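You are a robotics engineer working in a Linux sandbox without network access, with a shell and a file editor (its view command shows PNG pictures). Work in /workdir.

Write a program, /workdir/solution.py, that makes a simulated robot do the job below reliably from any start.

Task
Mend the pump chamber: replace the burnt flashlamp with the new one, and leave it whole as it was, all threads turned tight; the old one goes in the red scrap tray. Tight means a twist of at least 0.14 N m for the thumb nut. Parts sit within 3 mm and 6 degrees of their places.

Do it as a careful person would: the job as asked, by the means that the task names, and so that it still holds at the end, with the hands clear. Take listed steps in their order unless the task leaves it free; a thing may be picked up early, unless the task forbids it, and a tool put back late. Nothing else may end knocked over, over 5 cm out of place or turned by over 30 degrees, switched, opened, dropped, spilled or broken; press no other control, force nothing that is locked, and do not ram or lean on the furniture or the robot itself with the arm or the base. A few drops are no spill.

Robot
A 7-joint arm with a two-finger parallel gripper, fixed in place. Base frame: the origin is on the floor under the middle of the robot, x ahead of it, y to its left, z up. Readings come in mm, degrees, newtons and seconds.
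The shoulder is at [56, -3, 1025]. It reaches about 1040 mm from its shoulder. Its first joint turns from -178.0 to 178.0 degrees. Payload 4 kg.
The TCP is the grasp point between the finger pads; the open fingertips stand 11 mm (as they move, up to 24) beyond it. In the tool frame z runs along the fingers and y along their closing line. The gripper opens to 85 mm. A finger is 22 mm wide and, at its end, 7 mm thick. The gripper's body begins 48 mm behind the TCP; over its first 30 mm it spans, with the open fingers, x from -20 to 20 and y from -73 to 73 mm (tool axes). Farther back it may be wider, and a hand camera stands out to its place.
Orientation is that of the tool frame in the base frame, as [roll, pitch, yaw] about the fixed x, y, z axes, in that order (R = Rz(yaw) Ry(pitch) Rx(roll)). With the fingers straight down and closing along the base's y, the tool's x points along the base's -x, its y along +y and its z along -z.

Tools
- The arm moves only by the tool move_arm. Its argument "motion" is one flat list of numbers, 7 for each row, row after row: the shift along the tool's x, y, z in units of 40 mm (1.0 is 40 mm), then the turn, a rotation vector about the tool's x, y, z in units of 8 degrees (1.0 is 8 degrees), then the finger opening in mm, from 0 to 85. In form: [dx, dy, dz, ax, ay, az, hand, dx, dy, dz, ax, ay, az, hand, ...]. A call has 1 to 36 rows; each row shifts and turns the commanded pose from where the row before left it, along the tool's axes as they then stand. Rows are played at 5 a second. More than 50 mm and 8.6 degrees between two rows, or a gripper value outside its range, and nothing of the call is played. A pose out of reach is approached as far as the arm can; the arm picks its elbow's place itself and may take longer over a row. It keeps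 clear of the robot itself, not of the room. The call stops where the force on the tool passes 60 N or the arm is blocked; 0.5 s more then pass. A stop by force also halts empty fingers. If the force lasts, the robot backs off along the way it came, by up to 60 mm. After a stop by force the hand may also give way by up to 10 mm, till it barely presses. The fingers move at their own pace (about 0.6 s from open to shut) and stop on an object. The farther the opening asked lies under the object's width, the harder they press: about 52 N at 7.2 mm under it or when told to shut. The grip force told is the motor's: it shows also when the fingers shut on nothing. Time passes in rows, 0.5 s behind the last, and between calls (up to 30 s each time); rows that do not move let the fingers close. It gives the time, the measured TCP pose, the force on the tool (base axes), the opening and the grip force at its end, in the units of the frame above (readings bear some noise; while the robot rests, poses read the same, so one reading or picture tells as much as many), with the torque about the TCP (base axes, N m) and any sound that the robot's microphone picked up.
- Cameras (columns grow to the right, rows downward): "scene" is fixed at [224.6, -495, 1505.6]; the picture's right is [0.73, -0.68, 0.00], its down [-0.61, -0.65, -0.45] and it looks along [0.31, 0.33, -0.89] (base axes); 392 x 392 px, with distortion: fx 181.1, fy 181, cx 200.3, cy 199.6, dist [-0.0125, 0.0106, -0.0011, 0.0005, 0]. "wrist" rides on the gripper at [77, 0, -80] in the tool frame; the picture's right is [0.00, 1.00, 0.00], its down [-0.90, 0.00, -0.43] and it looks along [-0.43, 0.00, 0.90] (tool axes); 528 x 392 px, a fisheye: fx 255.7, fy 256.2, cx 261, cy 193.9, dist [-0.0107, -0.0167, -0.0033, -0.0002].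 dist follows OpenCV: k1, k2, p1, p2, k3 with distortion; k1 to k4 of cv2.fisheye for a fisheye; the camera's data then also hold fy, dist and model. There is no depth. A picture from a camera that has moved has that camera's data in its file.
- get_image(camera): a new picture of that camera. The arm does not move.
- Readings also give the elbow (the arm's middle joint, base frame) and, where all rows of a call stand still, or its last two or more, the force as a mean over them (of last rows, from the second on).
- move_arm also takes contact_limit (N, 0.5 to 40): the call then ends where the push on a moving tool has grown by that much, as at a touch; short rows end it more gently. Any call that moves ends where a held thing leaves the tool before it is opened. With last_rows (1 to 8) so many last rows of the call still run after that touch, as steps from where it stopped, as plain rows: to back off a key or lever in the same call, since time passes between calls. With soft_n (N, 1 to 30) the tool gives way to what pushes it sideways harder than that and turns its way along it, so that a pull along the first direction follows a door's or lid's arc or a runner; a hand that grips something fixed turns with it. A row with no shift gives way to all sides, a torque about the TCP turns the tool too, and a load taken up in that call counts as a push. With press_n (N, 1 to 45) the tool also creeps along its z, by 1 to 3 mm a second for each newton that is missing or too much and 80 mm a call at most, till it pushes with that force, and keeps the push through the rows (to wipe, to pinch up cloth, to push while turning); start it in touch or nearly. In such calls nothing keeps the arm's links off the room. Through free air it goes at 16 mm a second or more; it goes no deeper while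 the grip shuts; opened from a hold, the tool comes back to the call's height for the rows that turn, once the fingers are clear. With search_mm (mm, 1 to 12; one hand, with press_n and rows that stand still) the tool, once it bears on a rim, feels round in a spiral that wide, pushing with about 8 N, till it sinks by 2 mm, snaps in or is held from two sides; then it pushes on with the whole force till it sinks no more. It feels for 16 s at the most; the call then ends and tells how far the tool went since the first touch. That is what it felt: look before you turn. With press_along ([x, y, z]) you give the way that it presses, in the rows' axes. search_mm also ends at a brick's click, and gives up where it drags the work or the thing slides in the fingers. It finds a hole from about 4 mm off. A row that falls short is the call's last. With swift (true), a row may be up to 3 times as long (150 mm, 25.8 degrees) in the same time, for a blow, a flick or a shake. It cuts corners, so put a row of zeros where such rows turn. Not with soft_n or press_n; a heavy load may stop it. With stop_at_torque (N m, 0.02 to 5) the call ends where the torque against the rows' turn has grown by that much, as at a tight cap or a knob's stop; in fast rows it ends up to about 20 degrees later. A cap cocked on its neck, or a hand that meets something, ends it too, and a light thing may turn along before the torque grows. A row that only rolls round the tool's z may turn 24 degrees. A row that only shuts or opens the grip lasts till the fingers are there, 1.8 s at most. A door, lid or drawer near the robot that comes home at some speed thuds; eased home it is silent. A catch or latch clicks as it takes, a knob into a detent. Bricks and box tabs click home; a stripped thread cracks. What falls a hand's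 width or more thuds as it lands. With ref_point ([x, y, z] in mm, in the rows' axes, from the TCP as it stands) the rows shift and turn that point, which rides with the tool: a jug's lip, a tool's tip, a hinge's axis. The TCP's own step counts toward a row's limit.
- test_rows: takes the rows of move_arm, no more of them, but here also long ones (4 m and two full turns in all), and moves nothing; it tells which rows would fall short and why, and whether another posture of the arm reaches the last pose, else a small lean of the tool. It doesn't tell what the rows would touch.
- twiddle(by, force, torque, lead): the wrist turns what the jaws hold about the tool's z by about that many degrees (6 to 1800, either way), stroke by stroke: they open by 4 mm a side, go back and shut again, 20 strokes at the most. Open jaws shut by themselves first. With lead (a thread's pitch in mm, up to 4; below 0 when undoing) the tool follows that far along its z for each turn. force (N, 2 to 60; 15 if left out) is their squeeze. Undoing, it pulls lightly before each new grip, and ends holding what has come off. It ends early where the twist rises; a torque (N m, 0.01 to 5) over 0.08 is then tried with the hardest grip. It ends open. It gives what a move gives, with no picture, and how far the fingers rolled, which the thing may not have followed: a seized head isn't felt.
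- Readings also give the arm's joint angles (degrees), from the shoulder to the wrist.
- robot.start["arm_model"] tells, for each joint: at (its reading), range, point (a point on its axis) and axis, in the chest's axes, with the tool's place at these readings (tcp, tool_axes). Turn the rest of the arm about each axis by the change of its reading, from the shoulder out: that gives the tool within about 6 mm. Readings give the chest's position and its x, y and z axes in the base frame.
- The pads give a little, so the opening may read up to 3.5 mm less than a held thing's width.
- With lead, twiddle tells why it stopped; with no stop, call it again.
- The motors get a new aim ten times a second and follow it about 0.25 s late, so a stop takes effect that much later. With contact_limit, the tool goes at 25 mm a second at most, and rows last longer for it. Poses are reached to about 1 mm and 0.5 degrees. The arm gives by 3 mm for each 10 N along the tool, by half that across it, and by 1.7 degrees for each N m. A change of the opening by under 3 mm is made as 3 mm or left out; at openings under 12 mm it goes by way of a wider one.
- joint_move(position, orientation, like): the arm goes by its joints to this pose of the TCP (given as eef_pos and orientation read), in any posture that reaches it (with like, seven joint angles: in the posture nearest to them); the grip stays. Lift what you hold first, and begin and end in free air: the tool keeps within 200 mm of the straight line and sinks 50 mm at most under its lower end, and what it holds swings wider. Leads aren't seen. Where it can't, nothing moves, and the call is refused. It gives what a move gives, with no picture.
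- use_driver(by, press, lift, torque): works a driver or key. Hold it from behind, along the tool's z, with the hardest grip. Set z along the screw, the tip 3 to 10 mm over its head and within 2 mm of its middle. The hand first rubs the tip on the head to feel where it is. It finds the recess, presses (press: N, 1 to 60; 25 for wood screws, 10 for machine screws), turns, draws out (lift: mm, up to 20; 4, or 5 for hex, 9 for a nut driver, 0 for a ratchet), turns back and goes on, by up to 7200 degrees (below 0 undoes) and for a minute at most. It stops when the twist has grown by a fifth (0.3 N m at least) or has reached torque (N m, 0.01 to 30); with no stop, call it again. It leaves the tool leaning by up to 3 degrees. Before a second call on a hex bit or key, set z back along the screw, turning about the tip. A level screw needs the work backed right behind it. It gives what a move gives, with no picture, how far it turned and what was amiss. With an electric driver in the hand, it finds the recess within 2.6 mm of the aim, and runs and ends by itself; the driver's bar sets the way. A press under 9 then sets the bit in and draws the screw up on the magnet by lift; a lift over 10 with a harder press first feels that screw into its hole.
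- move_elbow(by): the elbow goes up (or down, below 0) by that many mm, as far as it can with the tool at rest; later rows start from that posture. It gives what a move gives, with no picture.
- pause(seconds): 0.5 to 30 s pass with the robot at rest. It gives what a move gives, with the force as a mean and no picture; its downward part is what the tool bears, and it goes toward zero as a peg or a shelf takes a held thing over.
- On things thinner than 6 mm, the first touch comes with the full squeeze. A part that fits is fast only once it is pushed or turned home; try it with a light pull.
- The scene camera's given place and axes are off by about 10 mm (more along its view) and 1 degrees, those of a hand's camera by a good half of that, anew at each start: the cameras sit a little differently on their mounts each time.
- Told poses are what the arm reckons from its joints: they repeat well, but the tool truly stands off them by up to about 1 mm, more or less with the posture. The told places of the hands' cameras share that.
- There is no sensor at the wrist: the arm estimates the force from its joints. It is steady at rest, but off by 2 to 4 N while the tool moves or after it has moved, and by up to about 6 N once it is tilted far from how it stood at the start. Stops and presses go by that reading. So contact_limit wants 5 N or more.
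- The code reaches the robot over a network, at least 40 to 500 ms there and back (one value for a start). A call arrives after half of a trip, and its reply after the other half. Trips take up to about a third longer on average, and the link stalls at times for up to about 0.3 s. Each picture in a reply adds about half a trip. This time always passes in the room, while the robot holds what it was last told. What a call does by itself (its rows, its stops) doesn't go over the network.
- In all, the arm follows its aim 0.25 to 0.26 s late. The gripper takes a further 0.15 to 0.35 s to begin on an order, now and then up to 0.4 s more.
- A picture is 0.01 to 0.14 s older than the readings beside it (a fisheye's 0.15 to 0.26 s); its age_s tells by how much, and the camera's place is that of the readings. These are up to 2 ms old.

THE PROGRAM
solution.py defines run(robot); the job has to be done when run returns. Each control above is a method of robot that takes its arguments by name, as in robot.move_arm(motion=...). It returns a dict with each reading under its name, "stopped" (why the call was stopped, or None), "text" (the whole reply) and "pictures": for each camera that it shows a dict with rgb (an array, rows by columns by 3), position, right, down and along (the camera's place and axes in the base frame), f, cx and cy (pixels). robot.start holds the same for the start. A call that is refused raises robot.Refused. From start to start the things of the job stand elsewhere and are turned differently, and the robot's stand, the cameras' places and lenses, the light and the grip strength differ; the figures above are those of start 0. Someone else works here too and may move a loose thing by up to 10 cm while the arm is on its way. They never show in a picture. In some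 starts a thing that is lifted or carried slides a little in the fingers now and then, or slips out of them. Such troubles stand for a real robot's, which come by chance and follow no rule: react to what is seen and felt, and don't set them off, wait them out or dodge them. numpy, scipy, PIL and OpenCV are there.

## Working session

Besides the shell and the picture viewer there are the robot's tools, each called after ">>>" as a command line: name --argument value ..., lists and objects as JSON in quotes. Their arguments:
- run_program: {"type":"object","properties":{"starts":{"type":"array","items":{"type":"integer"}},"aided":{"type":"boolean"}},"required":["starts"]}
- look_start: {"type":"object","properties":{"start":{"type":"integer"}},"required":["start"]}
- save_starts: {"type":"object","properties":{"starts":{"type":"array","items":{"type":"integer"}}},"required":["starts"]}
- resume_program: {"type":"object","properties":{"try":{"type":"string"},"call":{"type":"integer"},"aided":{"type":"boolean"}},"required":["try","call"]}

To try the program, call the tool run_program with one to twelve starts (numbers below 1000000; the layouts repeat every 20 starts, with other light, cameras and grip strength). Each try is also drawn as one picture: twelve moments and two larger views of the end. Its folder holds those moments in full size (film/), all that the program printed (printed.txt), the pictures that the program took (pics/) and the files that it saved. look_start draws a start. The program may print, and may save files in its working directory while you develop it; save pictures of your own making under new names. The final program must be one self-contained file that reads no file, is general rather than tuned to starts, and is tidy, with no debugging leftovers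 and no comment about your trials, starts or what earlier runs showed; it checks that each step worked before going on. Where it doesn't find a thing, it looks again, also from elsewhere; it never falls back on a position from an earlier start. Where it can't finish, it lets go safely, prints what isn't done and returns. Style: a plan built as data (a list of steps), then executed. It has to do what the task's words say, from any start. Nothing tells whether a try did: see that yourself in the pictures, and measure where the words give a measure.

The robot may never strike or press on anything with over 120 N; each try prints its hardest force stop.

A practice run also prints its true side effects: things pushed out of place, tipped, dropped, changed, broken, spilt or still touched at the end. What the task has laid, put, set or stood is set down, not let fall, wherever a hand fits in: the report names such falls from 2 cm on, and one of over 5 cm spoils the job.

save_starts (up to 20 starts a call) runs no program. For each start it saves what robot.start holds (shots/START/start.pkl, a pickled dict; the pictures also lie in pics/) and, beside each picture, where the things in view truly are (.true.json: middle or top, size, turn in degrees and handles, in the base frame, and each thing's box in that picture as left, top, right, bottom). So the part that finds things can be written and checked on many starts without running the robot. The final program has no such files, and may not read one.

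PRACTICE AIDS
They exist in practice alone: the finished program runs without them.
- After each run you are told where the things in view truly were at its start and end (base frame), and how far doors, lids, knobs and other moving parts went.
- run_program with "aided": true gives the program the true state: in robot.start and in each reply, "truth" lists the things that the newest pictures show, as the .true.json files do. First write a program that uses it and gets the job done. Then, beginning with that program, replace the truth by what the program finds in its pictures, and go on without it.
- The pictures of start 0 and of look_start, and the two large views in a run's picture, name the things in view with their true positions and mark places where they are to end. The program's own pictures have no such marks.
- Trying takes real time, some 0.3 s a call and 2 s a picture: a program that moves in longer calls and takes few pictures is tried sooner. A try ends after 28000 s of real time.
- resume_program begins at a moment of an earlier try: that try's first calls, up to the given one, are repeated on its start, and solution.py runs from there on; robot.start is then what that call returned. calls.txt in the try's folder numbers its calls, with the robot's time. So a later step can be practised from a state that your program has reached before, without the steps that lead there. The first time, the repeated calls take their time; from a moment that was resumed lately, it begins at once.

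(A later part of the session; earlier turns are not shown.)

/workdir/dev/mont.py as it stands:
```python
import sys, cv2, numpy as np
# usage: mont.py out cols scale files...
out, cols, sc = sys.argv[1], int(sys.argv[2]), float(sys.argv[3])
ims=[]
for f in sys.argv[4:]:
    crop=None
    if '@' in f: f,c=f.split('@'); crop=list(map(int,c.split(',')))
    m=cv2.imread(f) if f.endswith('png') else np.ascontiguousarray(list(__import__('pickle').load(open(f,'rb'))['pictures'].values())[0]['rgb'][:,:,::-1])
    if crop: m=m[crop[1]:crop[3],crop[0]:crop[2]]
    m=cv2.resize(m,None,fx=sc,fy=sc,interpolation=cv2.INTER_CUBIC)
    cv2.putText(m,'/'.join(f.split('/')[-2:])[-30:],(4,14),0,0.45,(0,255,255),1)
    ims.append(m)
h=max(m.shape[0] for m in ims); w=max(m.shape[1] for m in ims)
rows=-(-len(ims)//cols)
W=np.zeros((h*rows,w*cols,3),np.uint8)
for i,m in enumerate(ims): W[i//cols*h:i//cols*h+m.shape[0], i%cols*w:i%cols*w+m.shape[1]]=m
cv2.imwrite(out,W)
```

View /workdir/start0/pics/000_scene.png

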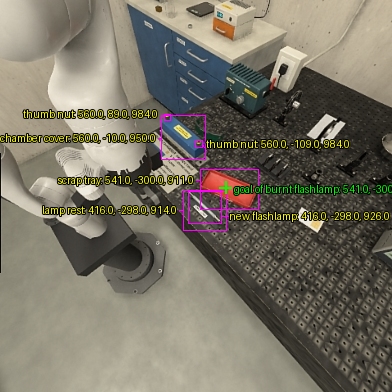

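```bash
cd /workdir && python dev/mont.py m.png 3 1 runs/010_start21/s0.pkl runs/010_start21/s1.pkl runs/010_start21/c0.pkl runs/010_start21/c1.pkl runs/010_start21/c2.pkl runs/010_start21/c3.pkl runs/010_start21/c4.pkl runs/010_start21/l0.pkl runs/010_start21/l1.pkl; ls runs/00[3-9]*/ | tr '\n' ' '; python - <<'E'
import pickle
r=pickle.load(open('runs/010_start21/s0.pkl','rb'))
for t in r['truth']: print(t)
print({k:v for k,v in r['pictures']['wrist'].items() if k!='rgb'})
print(r['text'][:1500])
E
```

```text
runs/003_start0/: a1.pkl a1.png a10.pkl a10.png a11.pkl a11.png a2.pkl a2.png a3.pkl a3.png a4.pkl a4.png a5.pkl a5.png a6.pkl a6.png a7.pkl a7.png a8.pkl a8.png a9.pkl a9.png calls.txt film film.png pics printed.txt solution.py  runs/004_start0/: b1.pkl b1.png b2.pkl b2.png b3.pkl b3.png b4_0.pkl b4_0.png b4_1.pkl b4_1.png b4_2.pkl b4_2.png b4_3.pkl b4_3.png b4_4.pkl b4_4.png b4_5.pkl b4_5.png b5.pkl b5.png calls.txt film film.png pics printed.txt solution.py  runs/005_start0/: c0.pkl c0.png c1.pkl c1.png calls.txt d0.pkl d0.png d1.pkl d1.png e0.pkl e0.png e1.pkl e1.png e2.pkl e2.png e3.pkl e3.png e4.pkl e4.png e5.pkl e5.png e6.pkl e6.png f0.pkl f0.png f1.pkl f1.png f2.pkl f2.png f3.pkl f3.png f4.pkl f4.png f5.pkl f5.png f6.pkl f6.png f7.pkl f7.png film film.png pics printed.txt solution.py  runs/006_start0/: c0.pkl c0.png c1.pkl c1.png calls.txt d0.pkl d0.png d1.pkl d1.png e0.pkl e0.png e1.pkl e1.png e2.pkl e2.png e3.pkl e3.png e4.pkl e4.png e5.pkl e5.png e6.pkl e6.png f0.pkl f0.png f1.pkl f1.png f2.pkl f2.png f3.pkl f3.png f4.pkl f4.png f5.pkl f5.png f6.pkl f6.png f7.pkl f7.png film film.png pics printed.txt solution.py  runs/007_start0/: calls.txt film film.png g0.pkl g0.png g1.pkl g1.png g2.pkl g2.png h0.pkl h0.png h1.pkl h1.png i0.pkl i0.png i1.pkl i1.png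 j0.pkl j0.png j1.pkl j1.png k0.pkl k0.png k1.pkl k1.png l0.pkl l0.png l1.pkl l1.png l2.pkl l2.png l3.pkl l3.png pics printed.txt solution.py  runs/008_start0/: calls.txt film film.png m0.pkl m0.png m1.pkl m1.png m2.pkl m2.png m3.pkl m3.png m4.pkl m4.png m5.pkl m5.png n0.pkl n0.png n1.pkl n1.png n1b.pkl n1b.png n2.pkl n2.png n3.pkl n3.png n4.pkl n4.png o0.pkl o0.png o1.pkl o1.png o2.pkl o2.png o3.pkl o3.png o4.pkl o4.png o5.pkl o5.png o6.pkl o6.png o7.pkl o7.png o8.pkl o8.png p0.pkl p0.png p1.pkl p1.png pics printed.txt q0.pkl q0.png q1.pkl q1.png r0.pkl r0.png r1.pkl r1.png s0.pkl s0.png s1.pkl s1.png solution.py t0.pkl t0.png t1.pkl t1.png u0.pkl u0.png u1.pkl u1.png  runs/009_start0/: calls.txt film film.png pics printed.txt solution.py v0.pkl v0.png v1.pkl v1.png v2.pkl v2.png v3.pkl v3.png w0.pkl w0.png w1.pkl w1.png w2.pkl w2.png w3.pkl w3.png w4.pkl w4.png w5.pkl w5.png w6.pkl w6.png x0.pkl x0.png x1.pkl x1.png y0.pkl y0.png y1.pkl y1.png z0.pkl z0.png z0_0.pkl z0_0.png z0_1.pkl z0_1.png z0_2.pkl z0_2.png z0_3.pkl z0_3.png z1.pkl z1.png z1_0.pkl z1_0.png z1_1.pkl z1_1.png z1_2.pkl z1_2.png z1_3.pkl z1_3.png {'name': 'new flashlamp', 'centre': [469.0, -379.0, 926.0], 'size': [154.0, 12.0, 12.0], 'yaw': -104.0, 'tilt': 0, 'foot_top_z': [920.0, 932.0]}
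{'name': 'chamber cover', 'centre': [610.0, -60.0, 950.0], 'size': [216.0, 57.0, 48.0], 'yaw': -90.0, 'tilt': 0, 'foot_top_z': [926.0, 974.0]}
{'name': 'thumb nut', 'centre': [610.0, 39.0, 984.0], 'size': [22.0, 22.0, 21.0], 'yaw': -90.0, 'tilt': 0, 'foot_top_z': [974.0, 995.0]}
{'name': 'thumb nut', 'centre': [610.0, -159.0, 984.0], 'size': [22.0, 22.0, 21.0], 'yaw': -90.0, 'tilt': 0, 'foot_top_z': [974.0, 995.0]}
{'name': 'red scrap tray', 'top': [608.0, -372.0, 904.0], 'size': [188.0, 78.0], 'yaw': -76.0}
{'name': 'laser safety glasses', 'centre': [772.0, -80.0, 925.0], 'size': [154.0, 146.0, 51.0], 'yaw': -80.0, 'tilt': 0, 'foot_top_z': [899.0, 951.0]}
{'name': 'long steel post', 'centre': [720.0, -240.0, 952.0], 'size': [13.0, 13.0, 105.0], 'yaw': -90.0, 'tilt': 0, 'foot_top_z': [900.0, 1005.0]}
{'name': 'lamp rest', 'centre': [469.0, -379.0, 914.0], 'size': [170.0, 50.0, 29.0], 'yaw': -104.0, 'tilt': 0, 'foot_top_z': [900.0, 929.0]}
{'position': array([ 505.9,  -41. , 1290.3]), 'right': array([-9.e-04, -1.e+00, -5.e-04]), 'down': array([-1.00e+00,  8.00e-04,  1.01e-02]), 'along': array([-1.01e-02,  6.00e-04, -1.00e+00]), 'f': 255.7, 'cx': 261.0, 'cy': 193.9, 'fy': 256.2, 'dist': array([-0.0107, -0.0167, -0.0033, -0.0002]), 'model': 'fisheye', 'age_s': 0.237}
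taken
```

View /workdir/m.png

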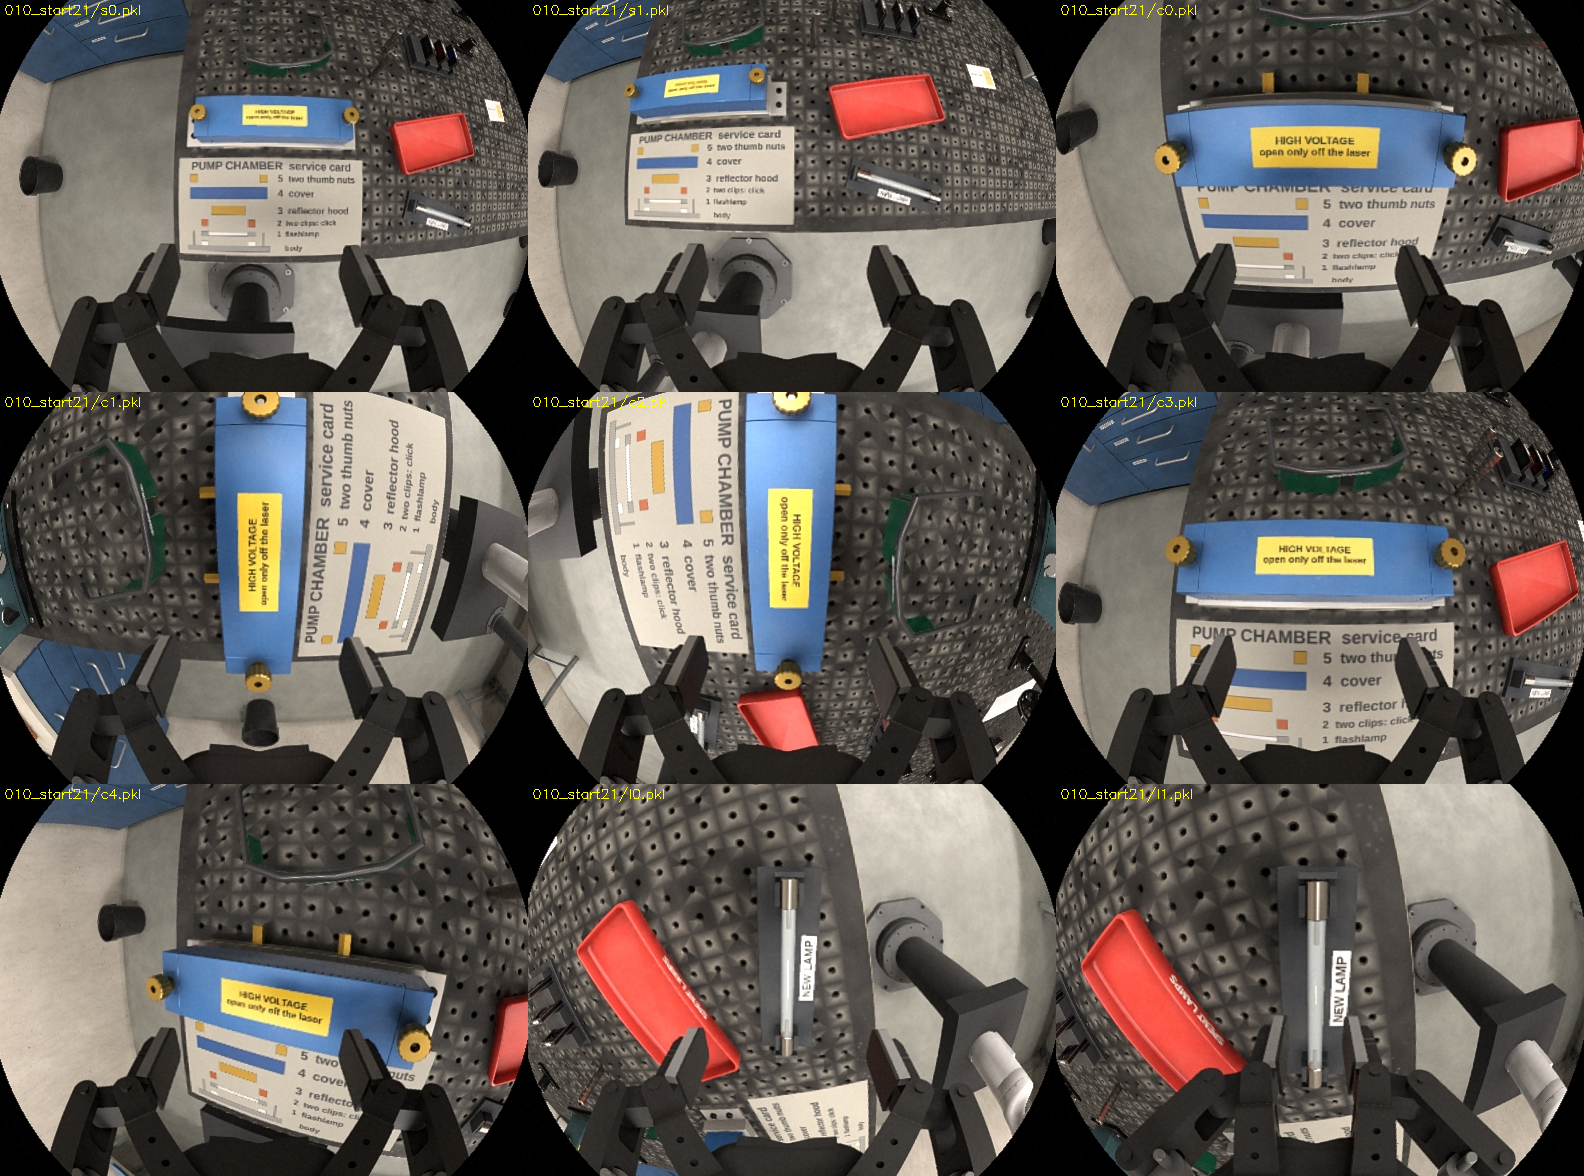

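```bash
cd /workdir && python dev/mont.py m.png 4 0.9 runs/006_start0/{c0,c1,e0,e1,e2,e3,f0,f1,f2,f3,f4,f5}.pkl runs/007_start0/{g0,g1,h0,h1}.pkl;  python dev/mont.py m2.png 4 0.9 runs/007_start0/{i0,i1,j0,k0,k1,l0,l1,l2}.pkl runs/008_start0/{m1,n0,n1,n2,o2,o4,o6,p0}.pkl
```

```text
(no output)
```

View /workdir/m.png

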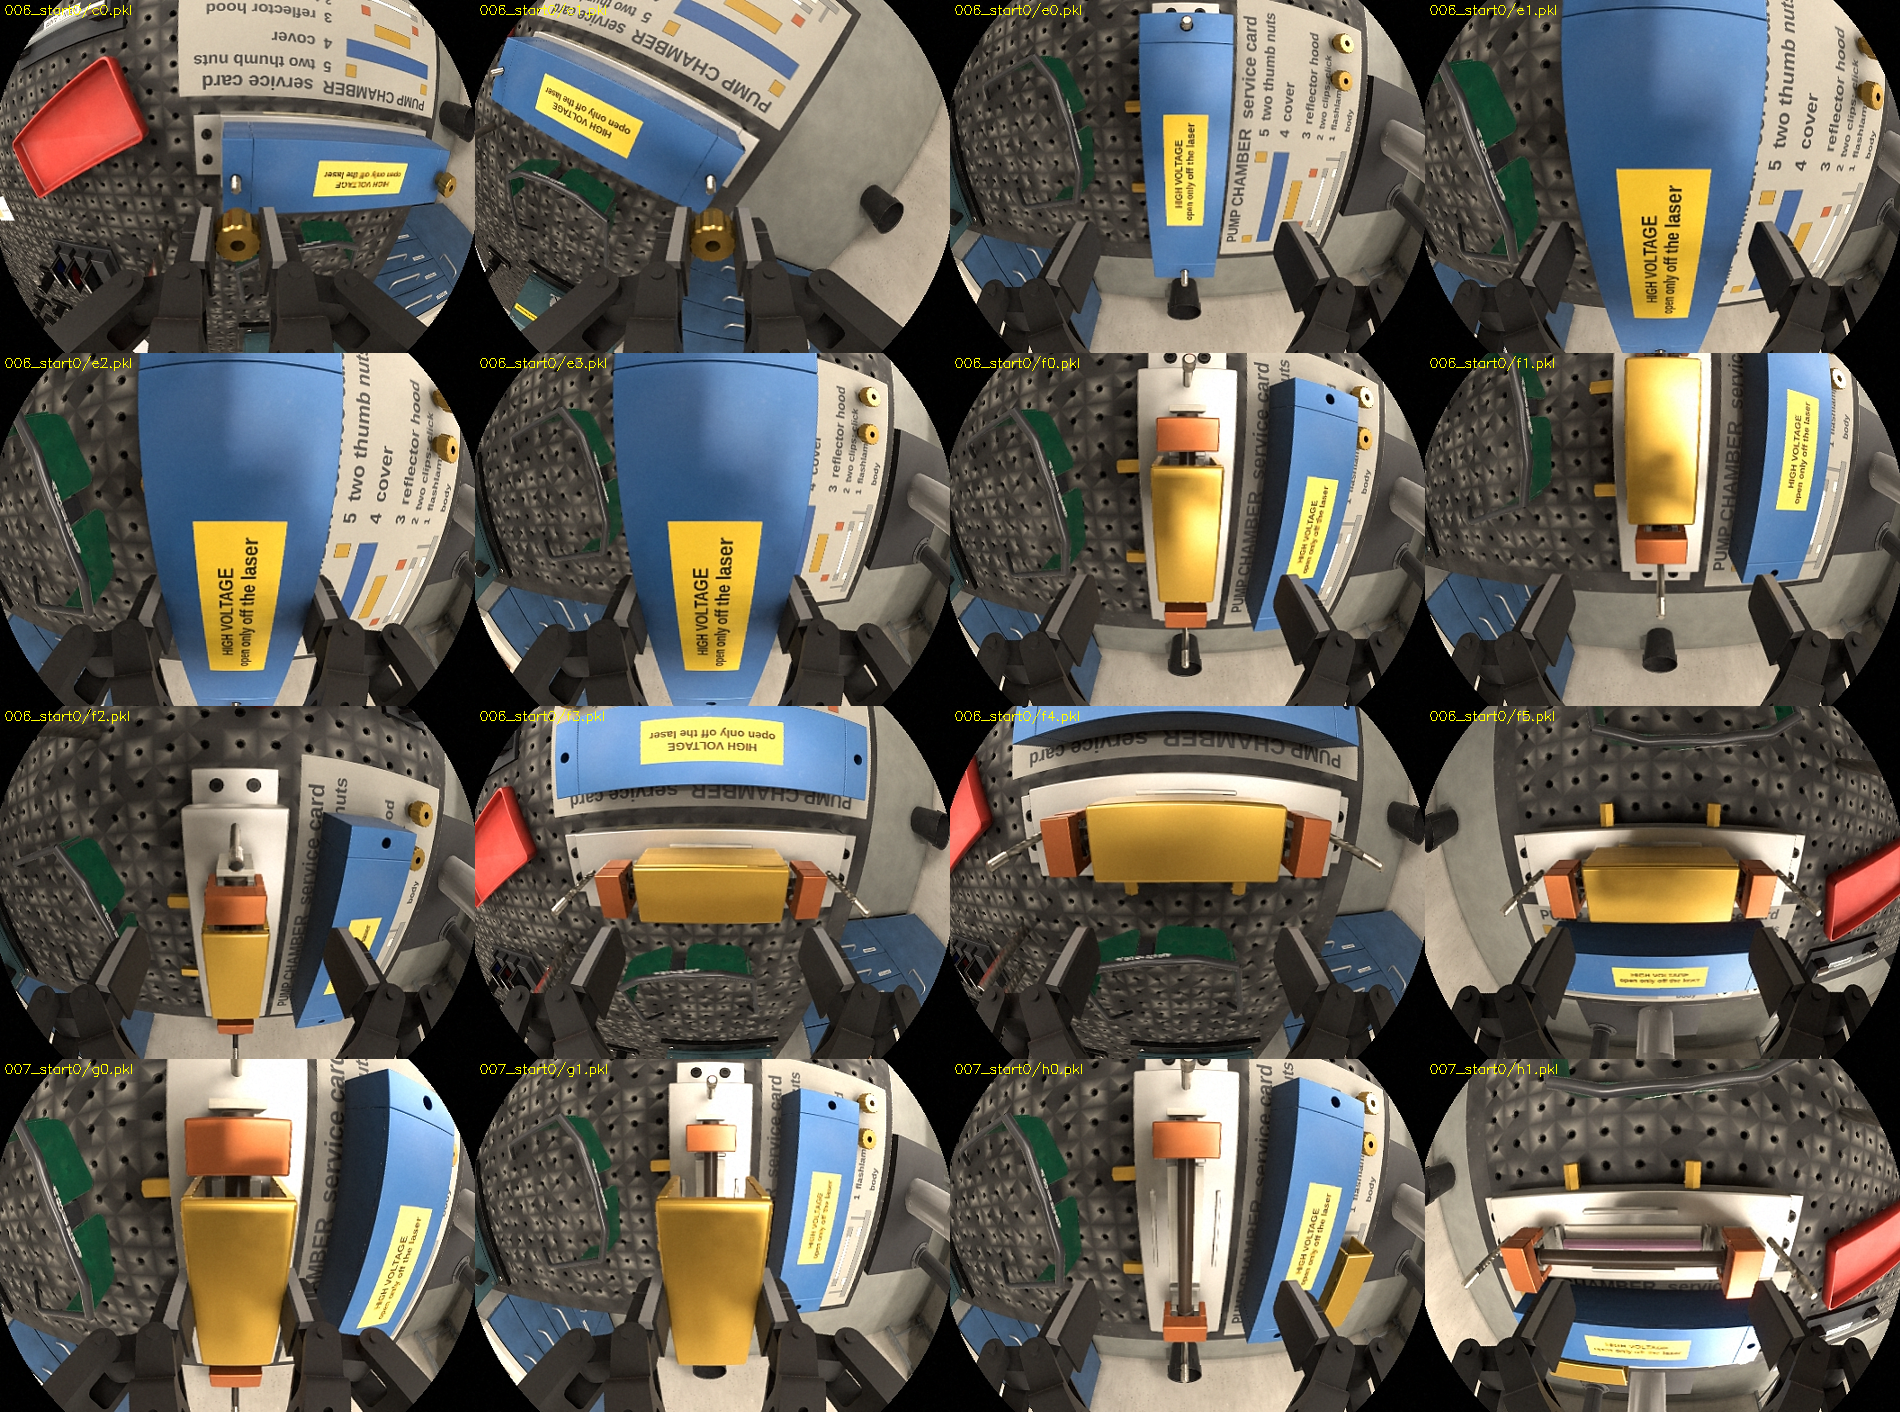

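View /workdir/m2.png

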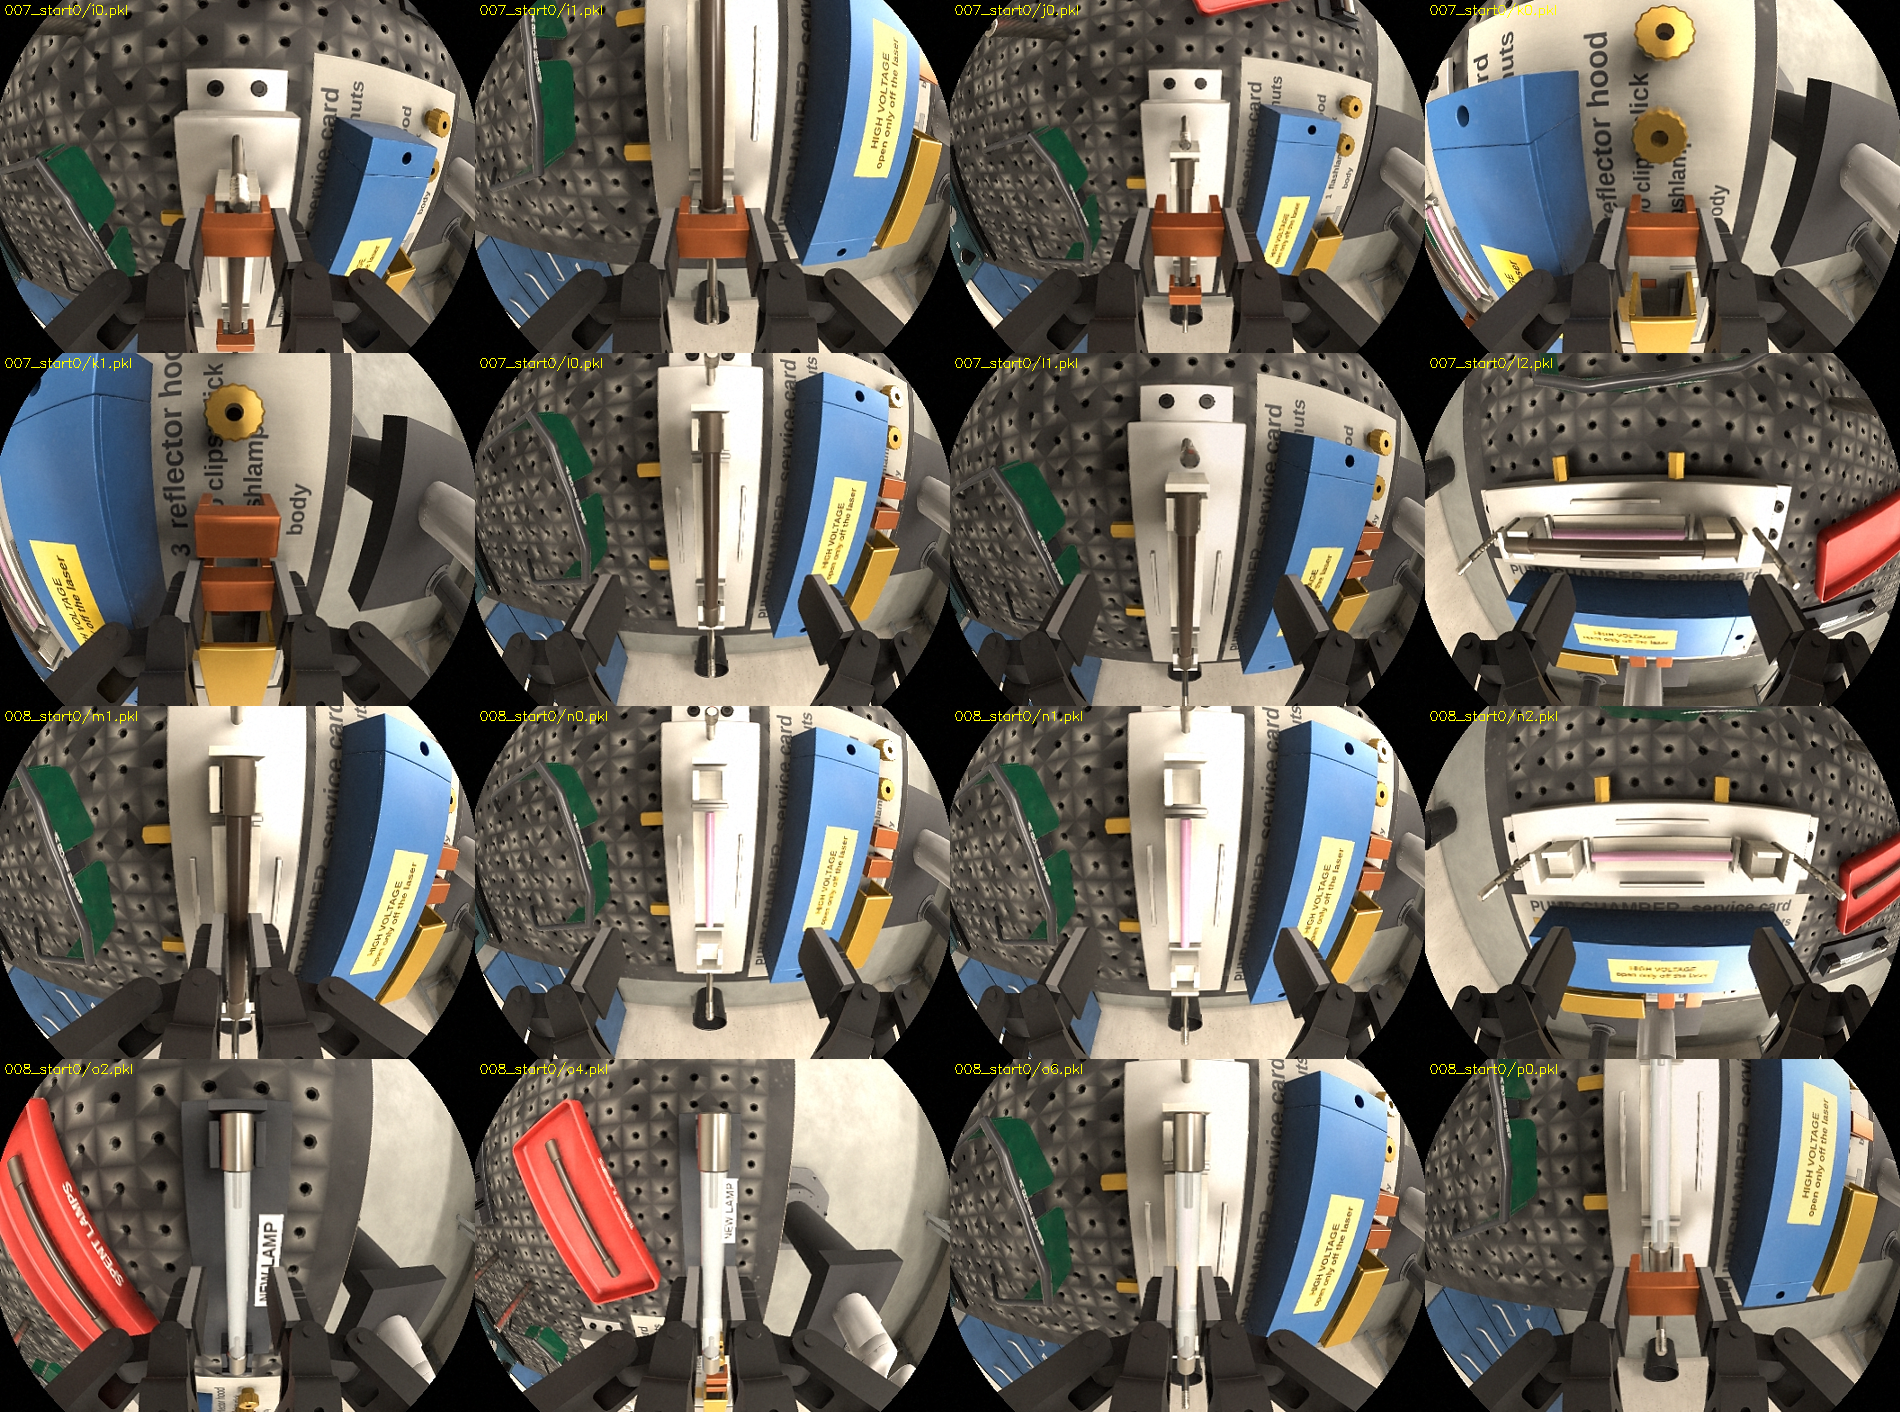

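```bash
cd /workdir && python - <<'E'
import json,glob,numpy as np
for s in range(20):
    T={}
    for f in glob.glob(f'shots/{s}/pics/*.true.json')+glob.glob(f'shots/{s}/*.true.json'):
        d=json.load(open(f))
        if isinstance(d,dict): d=d.get('things',d)
        for t in d: T.setdefault(t['name'],t)
    c=np.array(T['chamber cover']['centre']) if 'chamber cover' in T else None
    def rel(n):
        if n not in T or c is None: return '-'
        p=np.array(T[n].get('centre',T[n].get('top')))-c
        return '(%d,%d,y%d)'%(p[0],p[1],T[n]['yaw'])
    print(s,c, 'tray',rel('red scrap tray'),'rest',rel('lamp rest'),'lamp',rel('new flashlamp'),'gl',rel('laser safety glasses'),'post',rel('long steel post'))
E
python dev/mont.py m.png 4 0.9 runs/010_start{22,23,24,25,26,27,30,32}/s1.pkl
```

```text
0 [560. -10. 950.] tray (-19,-290,y-69) rest (-144,-288,y-89) lamp (-144,-288,y-89) gl - post -
1 [610. -60. 950.] tray (-2,-312,y-76) rest - lamp (-141,-318,y-104) gl - post -
2 [ 610. -110.  950.] tray (-108,4,y73) rest - lamp (-7,-260,y-115) gl (162,-20,y-80) post -
3 [ 510. -110.  950.] tray (-9,-317,y-114) rest (-169,-295,y-87) lamp (-169,-295,y-87) gl - post (110,-180,y-90)
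4 [610. -10. 950.] tray (22,-296,y-96) rest - lamp (-137,-321,y-100) gl - post -
5 [660. -60. 950.] tray (22,-312,y-76) rest (-111,-278,y-92) lamp (-111,-278,y-92) gl - post -
6 [660. -60. 950.] tray (-5,-291,y-96) rest - lamp (-163,-274,y-88) gl - post -
7 [610. -60. 950.] tray (36,-313,y-95) rest - lamp (-137,-285,y-82) gl - post -
8 [510. -10. 950.] tray (21,-288,y-96) rest - lamp (-107,-279,y-95) gl (162,-20,y-80) post (110,-180,y-90)
9 [ 660. -110.  950.] tray (27,-263,y-99) rest (-147,-281,y-102) lamp (-147,-281,y-102) gl - post (110,-180,y-90)
10 [560. -10. 950.] tray (-128,-8,y-91) rest - lamp (-76,-279,y-65) gl - post -
11 [660. -10. 950.] tray (25,-291,y-87) rest (-124,-296,y-107) lamp (-124,-296,y-107) gl - post (110,-180,y-90)
12 [660.  90. 950.] tray (11,-275,y-91) rest - lamp (-127,-266,y-84) gl - post -
13 [ 560. -110.  950.] tray (29,-295,y-91) rest (-141,-256,y-95) lamp (-141,-256,y-95) gl - post -
14 [510.  40. 950.] tray (6,-316,y-71) rest (-122,-301,y-93) lamp (-122,-301,y-93) gl (162,-20,y-80) post (110,-180,y-90)
15 [460.  90. 950.] tray (23,-292,y81) rest - lamp (-140,-291,y-86) gl (162,-20,y-80) post (110,-180,y-90)
16 [510.  40. 950.] tray (26,-276,y-101) rest - lamp (-112,-280,y-87) gl (162,-20,y-80) post -
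17 [660. -10. 950.] tray (-18,-276,y-109) rest (-140,-259,y-90) lamp (-140,-259,y-90) gl - post -
18 [610. -60. 950.] tray (33,-275,y-93) rest - lamp (-126,-321,y-67) gl - post -
19 [560.  40. 950.] tray (8,-282,y-82) rest (-137,-295,y-101) lamp (-137,-295,y-101) gl (162,-20,y-80) post (110,-180,y-90)
```

View /workdir/m.png

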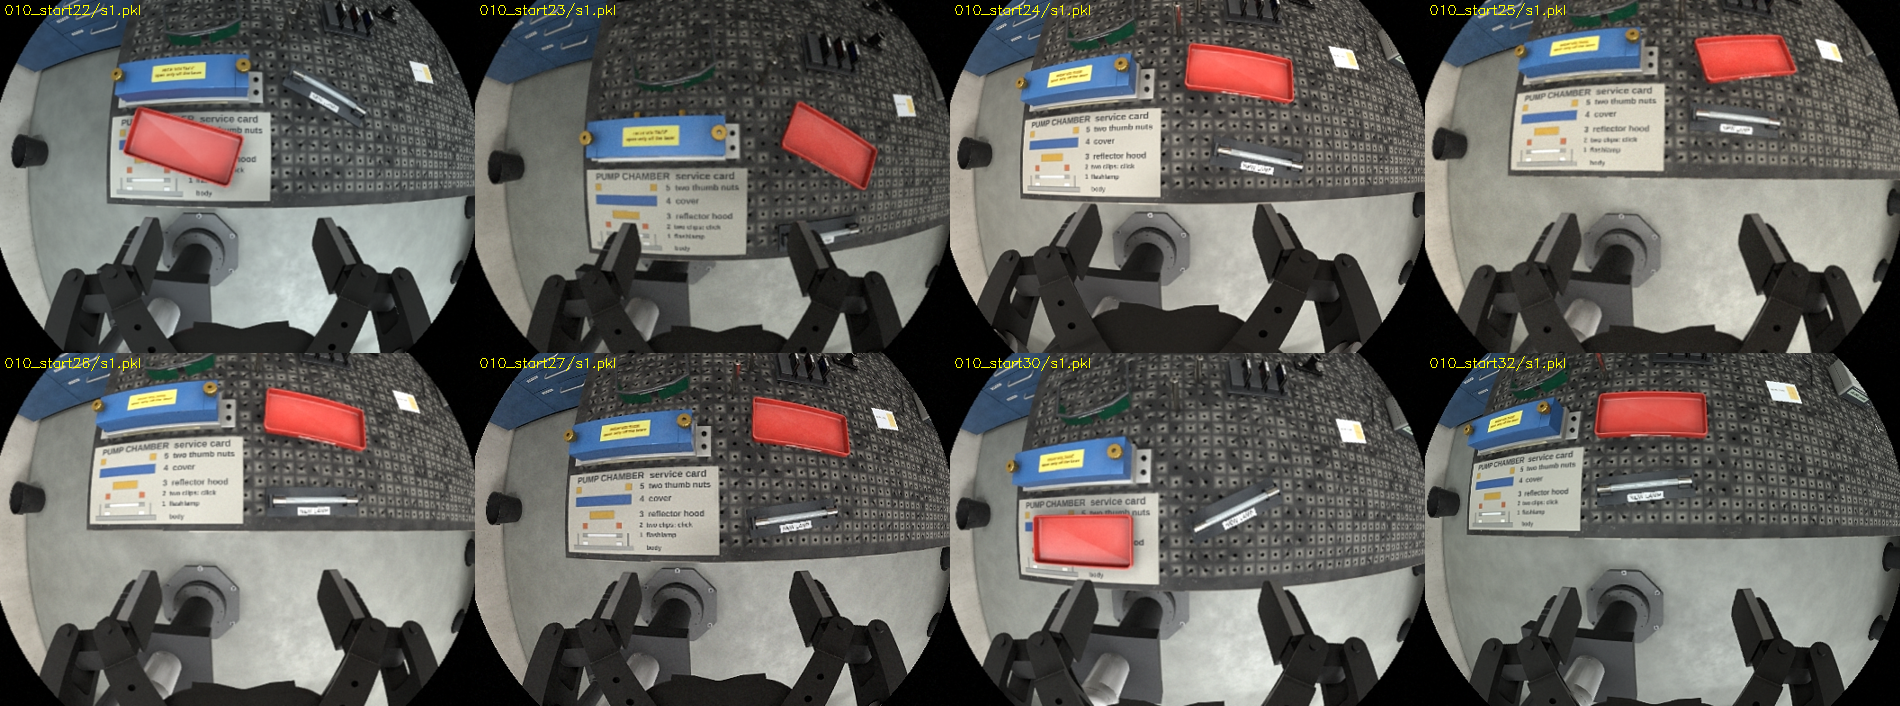

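```bash
cd /workdir && python - <<'E'
import pickle,numpy as np
for s in (0,1,5,12):
    d=pickle.load(open(f'shots/{s}/start.pkl','rb'))
    if s==0: print(d.keys()); print(d['arm_model'])
    m=d['arm_model']
    print(s,d['chest position'],d['eef_pos'],d['joint angles'])
    J=m['joints'] if isinstance(m,dict) else m
    P=np.array([j['point'] for j in J]); print(P[:2].round(1).tolist(), np.linalg.norm(np.diff(np.vstack([P,m['tcp']]),axis=0),axis=1).round(1))
E
grep -h -i "test_rows" -A3 runs/00*/calls.txt | head; grep -h "test" -A3 runs/00*/printed.txt | head -20
```

```text
dict_keys(['stopped', 'text', 'clock', 'eef_pos', 'orientation', 'contact_force', 'torque', 'grip_width', 'grasp_force', 'joint angles', 'elbow', 'chest position', 'chest axes', 'pictures', 'arm_model'])
{'at': [-53.65, 3.26, 0.67, 83.13, -0.03, 93.52, -125.61], 'range': [[-175.0, 175.0], [-126.0, 126.0], [-175.0, 175.0], [2.0, 145.0], [-175.0, 175.0], [-117.0, 117.0], [-175.0, 175.0]], 'point': [[60.0, 0.0, -128.4], [55.7, -3.2, 0.0], [57.6, -16.6, 210.0], [69.9, -22.5, 420.1], [196.4, -187.7, 433.2], [258.2, -273.5, 439.9], [258.5, -273.6, 272.4]], 'axis': [[0.0, 0.0, 1.0], [0.8054, 0.5927, 0.0], [-0.0337, 0.0458, -0.9984], [0.8123, 0.5833, -0.0007], [-0.5822, 0.8106, -0.063], [0.8123, 0.5833, -0.0001], [-0.0008, 0.0013, 1.0]], 'slides': [False, False, False, False, False, False, False], 'tcp': [258.6, -273.8, 130.4], 'tool_axes': [[-1.0, -0.0012, -0.0008], [-0.0012, 1.0, -0.0013], [0.0008, -0.0013, -1.0]]}
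0 [-0.0, 0.2, 1024.8] [258.6, -274.0, 1155.2] [-53.6, 3.3, 0.7, 83.1, 0.0, 93.5, -125.6]Traceback (most recent call last):
  File "<stdin>", line 7, in <module>
KeyError: 'joints'
```

```bash
cd /workdir && cat dev/e6.py | head -80; tail -30 runs/009_start0/printed.txt | cut -c1-260
```

```text
def run(robot):
    a = Arm(robot)
    a.go([400, 55, 1020], 90, hand=54); a.snap('v0')
    a.go([400, 55, 945], 90, step=10, contact_limit=10, tag='hood')
    a.grip(30); a.go([400, 55, 1040], 90); a.go([560, -10, 1040], 90)
    a.go([560, -10, 1000], 90); tr(a.snap('v1'), 'hood')
    a.go([560, -10, 960], 90, step=2, contact_limit=6, tag='in'); tr(a.snap('v2'), 'hood')
    a.grip(54); a.go([560, -10, 1040], 90); tr(a.snap('v3'), 'hood')
    a.go([470, -11, 1040], 88, hand=75); a.snap('w0')
    a.go([470, -11, 944], 88, step=10, contact_limit=10, tag='cover')
    a.grip(45); tr(a.snap('w1'), 'cover')
    a.go([470, -11, 1045], 88, step=10, tag='up'); tr(a.snap('w2'), 'cover')
    a.go([560, -10, 1045], 90, tag='over'); tr(a.snap('w3'), 'cover')
    a.go([560, -10, 1032], 90, tag='over'); tr(a.snap('w4'), 'cover')
    a.go([560, -10, 960], 90, step=2, contact_limit=8, tag='in'); tr(a.snap('w5'), 'cover')
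    a.grip(75); a.go([560, -10, 1040], 90); tr(a.snap('w6'), 'cover')
    for k, (y, px, py) in enumerate([(89, 401, -90), (-109, 399, -130)]):
        a.go([px, py, 1020], 90, hand=40); a.snap('x%d' % k)
        a.go([px, py, 929], 90, step=10, contact_limit=10, tag='nut')
        a.grip(10); a.go([px, py, 1040], 90); a.go([560, y, 1040], 90)
        a.go([560, y, 1018], 90); tr(a.snap('y%d' % k), 'nut')
        a.go([560, y, 1000], 90, step=1, contact_limit=6, tag='on'); tr(a.snap('z%d' % k), 'nut')
        for i in range(5):
            r = a.take(robot.twiddle(by=1800 if i else 360, force=30, lead=1.0, torque=0.2), 'tw'); tr(a.snap('z%d_%d' % (k, i)), 'nut')
            if r['stopped']: break
        a.hand = 40
        a.go([560, y, 1040]); a.go([560, y, 1040], 90)
     ['fingers rolled: 720.0', 'strokes: 5']
       thumb nut [560.0, 89.0, 985.0] 4.0 0 [975.0, 996.0]
       thumb nut [399.0, -130.0, 911.0] 105.0 0 [901.0, 922.0]
tw 1032.2 [560.3, 89.0, 1002.0] [179.9, -0.7, -35.8] F [-0.9, 0.1, 0.0] T [-0.03, -0.14, -0.17] w 32.0 0.1 the twist at the wrist rose to the torque asked for
     ['fingers rolled: 245.0', 'strokes: 4']
       thumb nut [560.0, 89.0, 984.0] 99.0 0 [974.0, 995.0]
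       thumb nut [399.0, -130.0, 911.0] 105.0 0 [901.0, 922.0]
nut 1044.2 [399.3, -129.9, 928.7] [179.8, -0.1, -90.1] F [-0.5, -0.1, 1.0] T [0.04, -0.13, -0.12] w 40.0 0.0 
grip 1045.6 [399.4, -129.9, 929.0] [179.9, -0.1, -90.1] F [-0.2, -0.5, 1.0] T [0.1, -0.11, -0.07] w 21.2 51.9 
       thumb nut [560.0, 89.0, 984.0] 99.0 0 [974.0, 995.0]
       thumb nut [559.0, -109.0, 1000.0] 105.0 0 [990.0, 1011.0]
on 1054.9 [560.3, -109.3, 1008.2] [-179.8, 0.0, -90.1] F [0.1, -0.4, 0.6] T [0.05, 0.06, 0.05] w 21.2 52.0 stopped in row 16: the force on the tool changed by as much as was ask
       thumb nut [560.0, 89.0, 984.0] 99.0 0 [974.0, 995.0]
       thumb nut [560.0, -109.0, 990.0] 105.0 0 [980.0, 1001.0]
tw 1087.7 [560.4, -108.8, 1007.4] [179.7, 0.4, -90.7] F [-1.0, 0.3, 0.4] T [0.08, -0.15, -0.04] w 32.0 0.1 
     ['fingers rolled: 360.0', 'strokes: 4']
       thumb nut [560.0, 89.0, 984.0] 99.0 0 [974.0, 995.0]
       thumb nut [560.0, -109.0, 989.0] 104.0 0 [979.0, 1000.0]
tw 1151.0 [560.0, -109.1, 1005.2] [179.5, 0.3, 148.9] F [-1.4, -1.9, -0.4] T [0.18, -0.21, -0.05] w 32.0 0.0 
     ['fingers rolled: 840.0', 'strokes: 6']
       thumb nut [560.0, 89.0, 984.0] 99.0 0 [974.0, 995.0]
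       thumb nut [560.0, -109.0, 987.0] -16.0 0 [977.0, 998.0]
tw 1224.5 [560.9, -109.8, 1003.1] [-179.8, 1.0, 148.6] F [-0.8, -2.3, 1.0] T [0.39, -0.1, -0.03] w 32.0 0.1 
     ['fingers rolled: 900.0', 'strokes: 6']
       thumb nut [560.0, 89.0, 984.0] 99.0 0 [974.0, 995.0]
       thumb nut [560.0, -109.0, 985.0] 164.0 0 [974.0, 995.0]
tw 1248.4 [560.3, -109.1, 1002.4] [-179.7, -0.1, -109.4] F [-1.6, 0.1, 0.6] T [-0.03, -0.24, -0.07] w 32.0 0.0 the twist at the wrist rose to the torque asked for
     ['fingers rolled: 71.0', 'strokes: 3']
       thumb nut [560.0, 89.0, 984.0] 99.0 0 [974.0, 995.0]
       thumb nut [560.0, -109.0, 984.0] 85.0 0 [974.0, 995.0]
```

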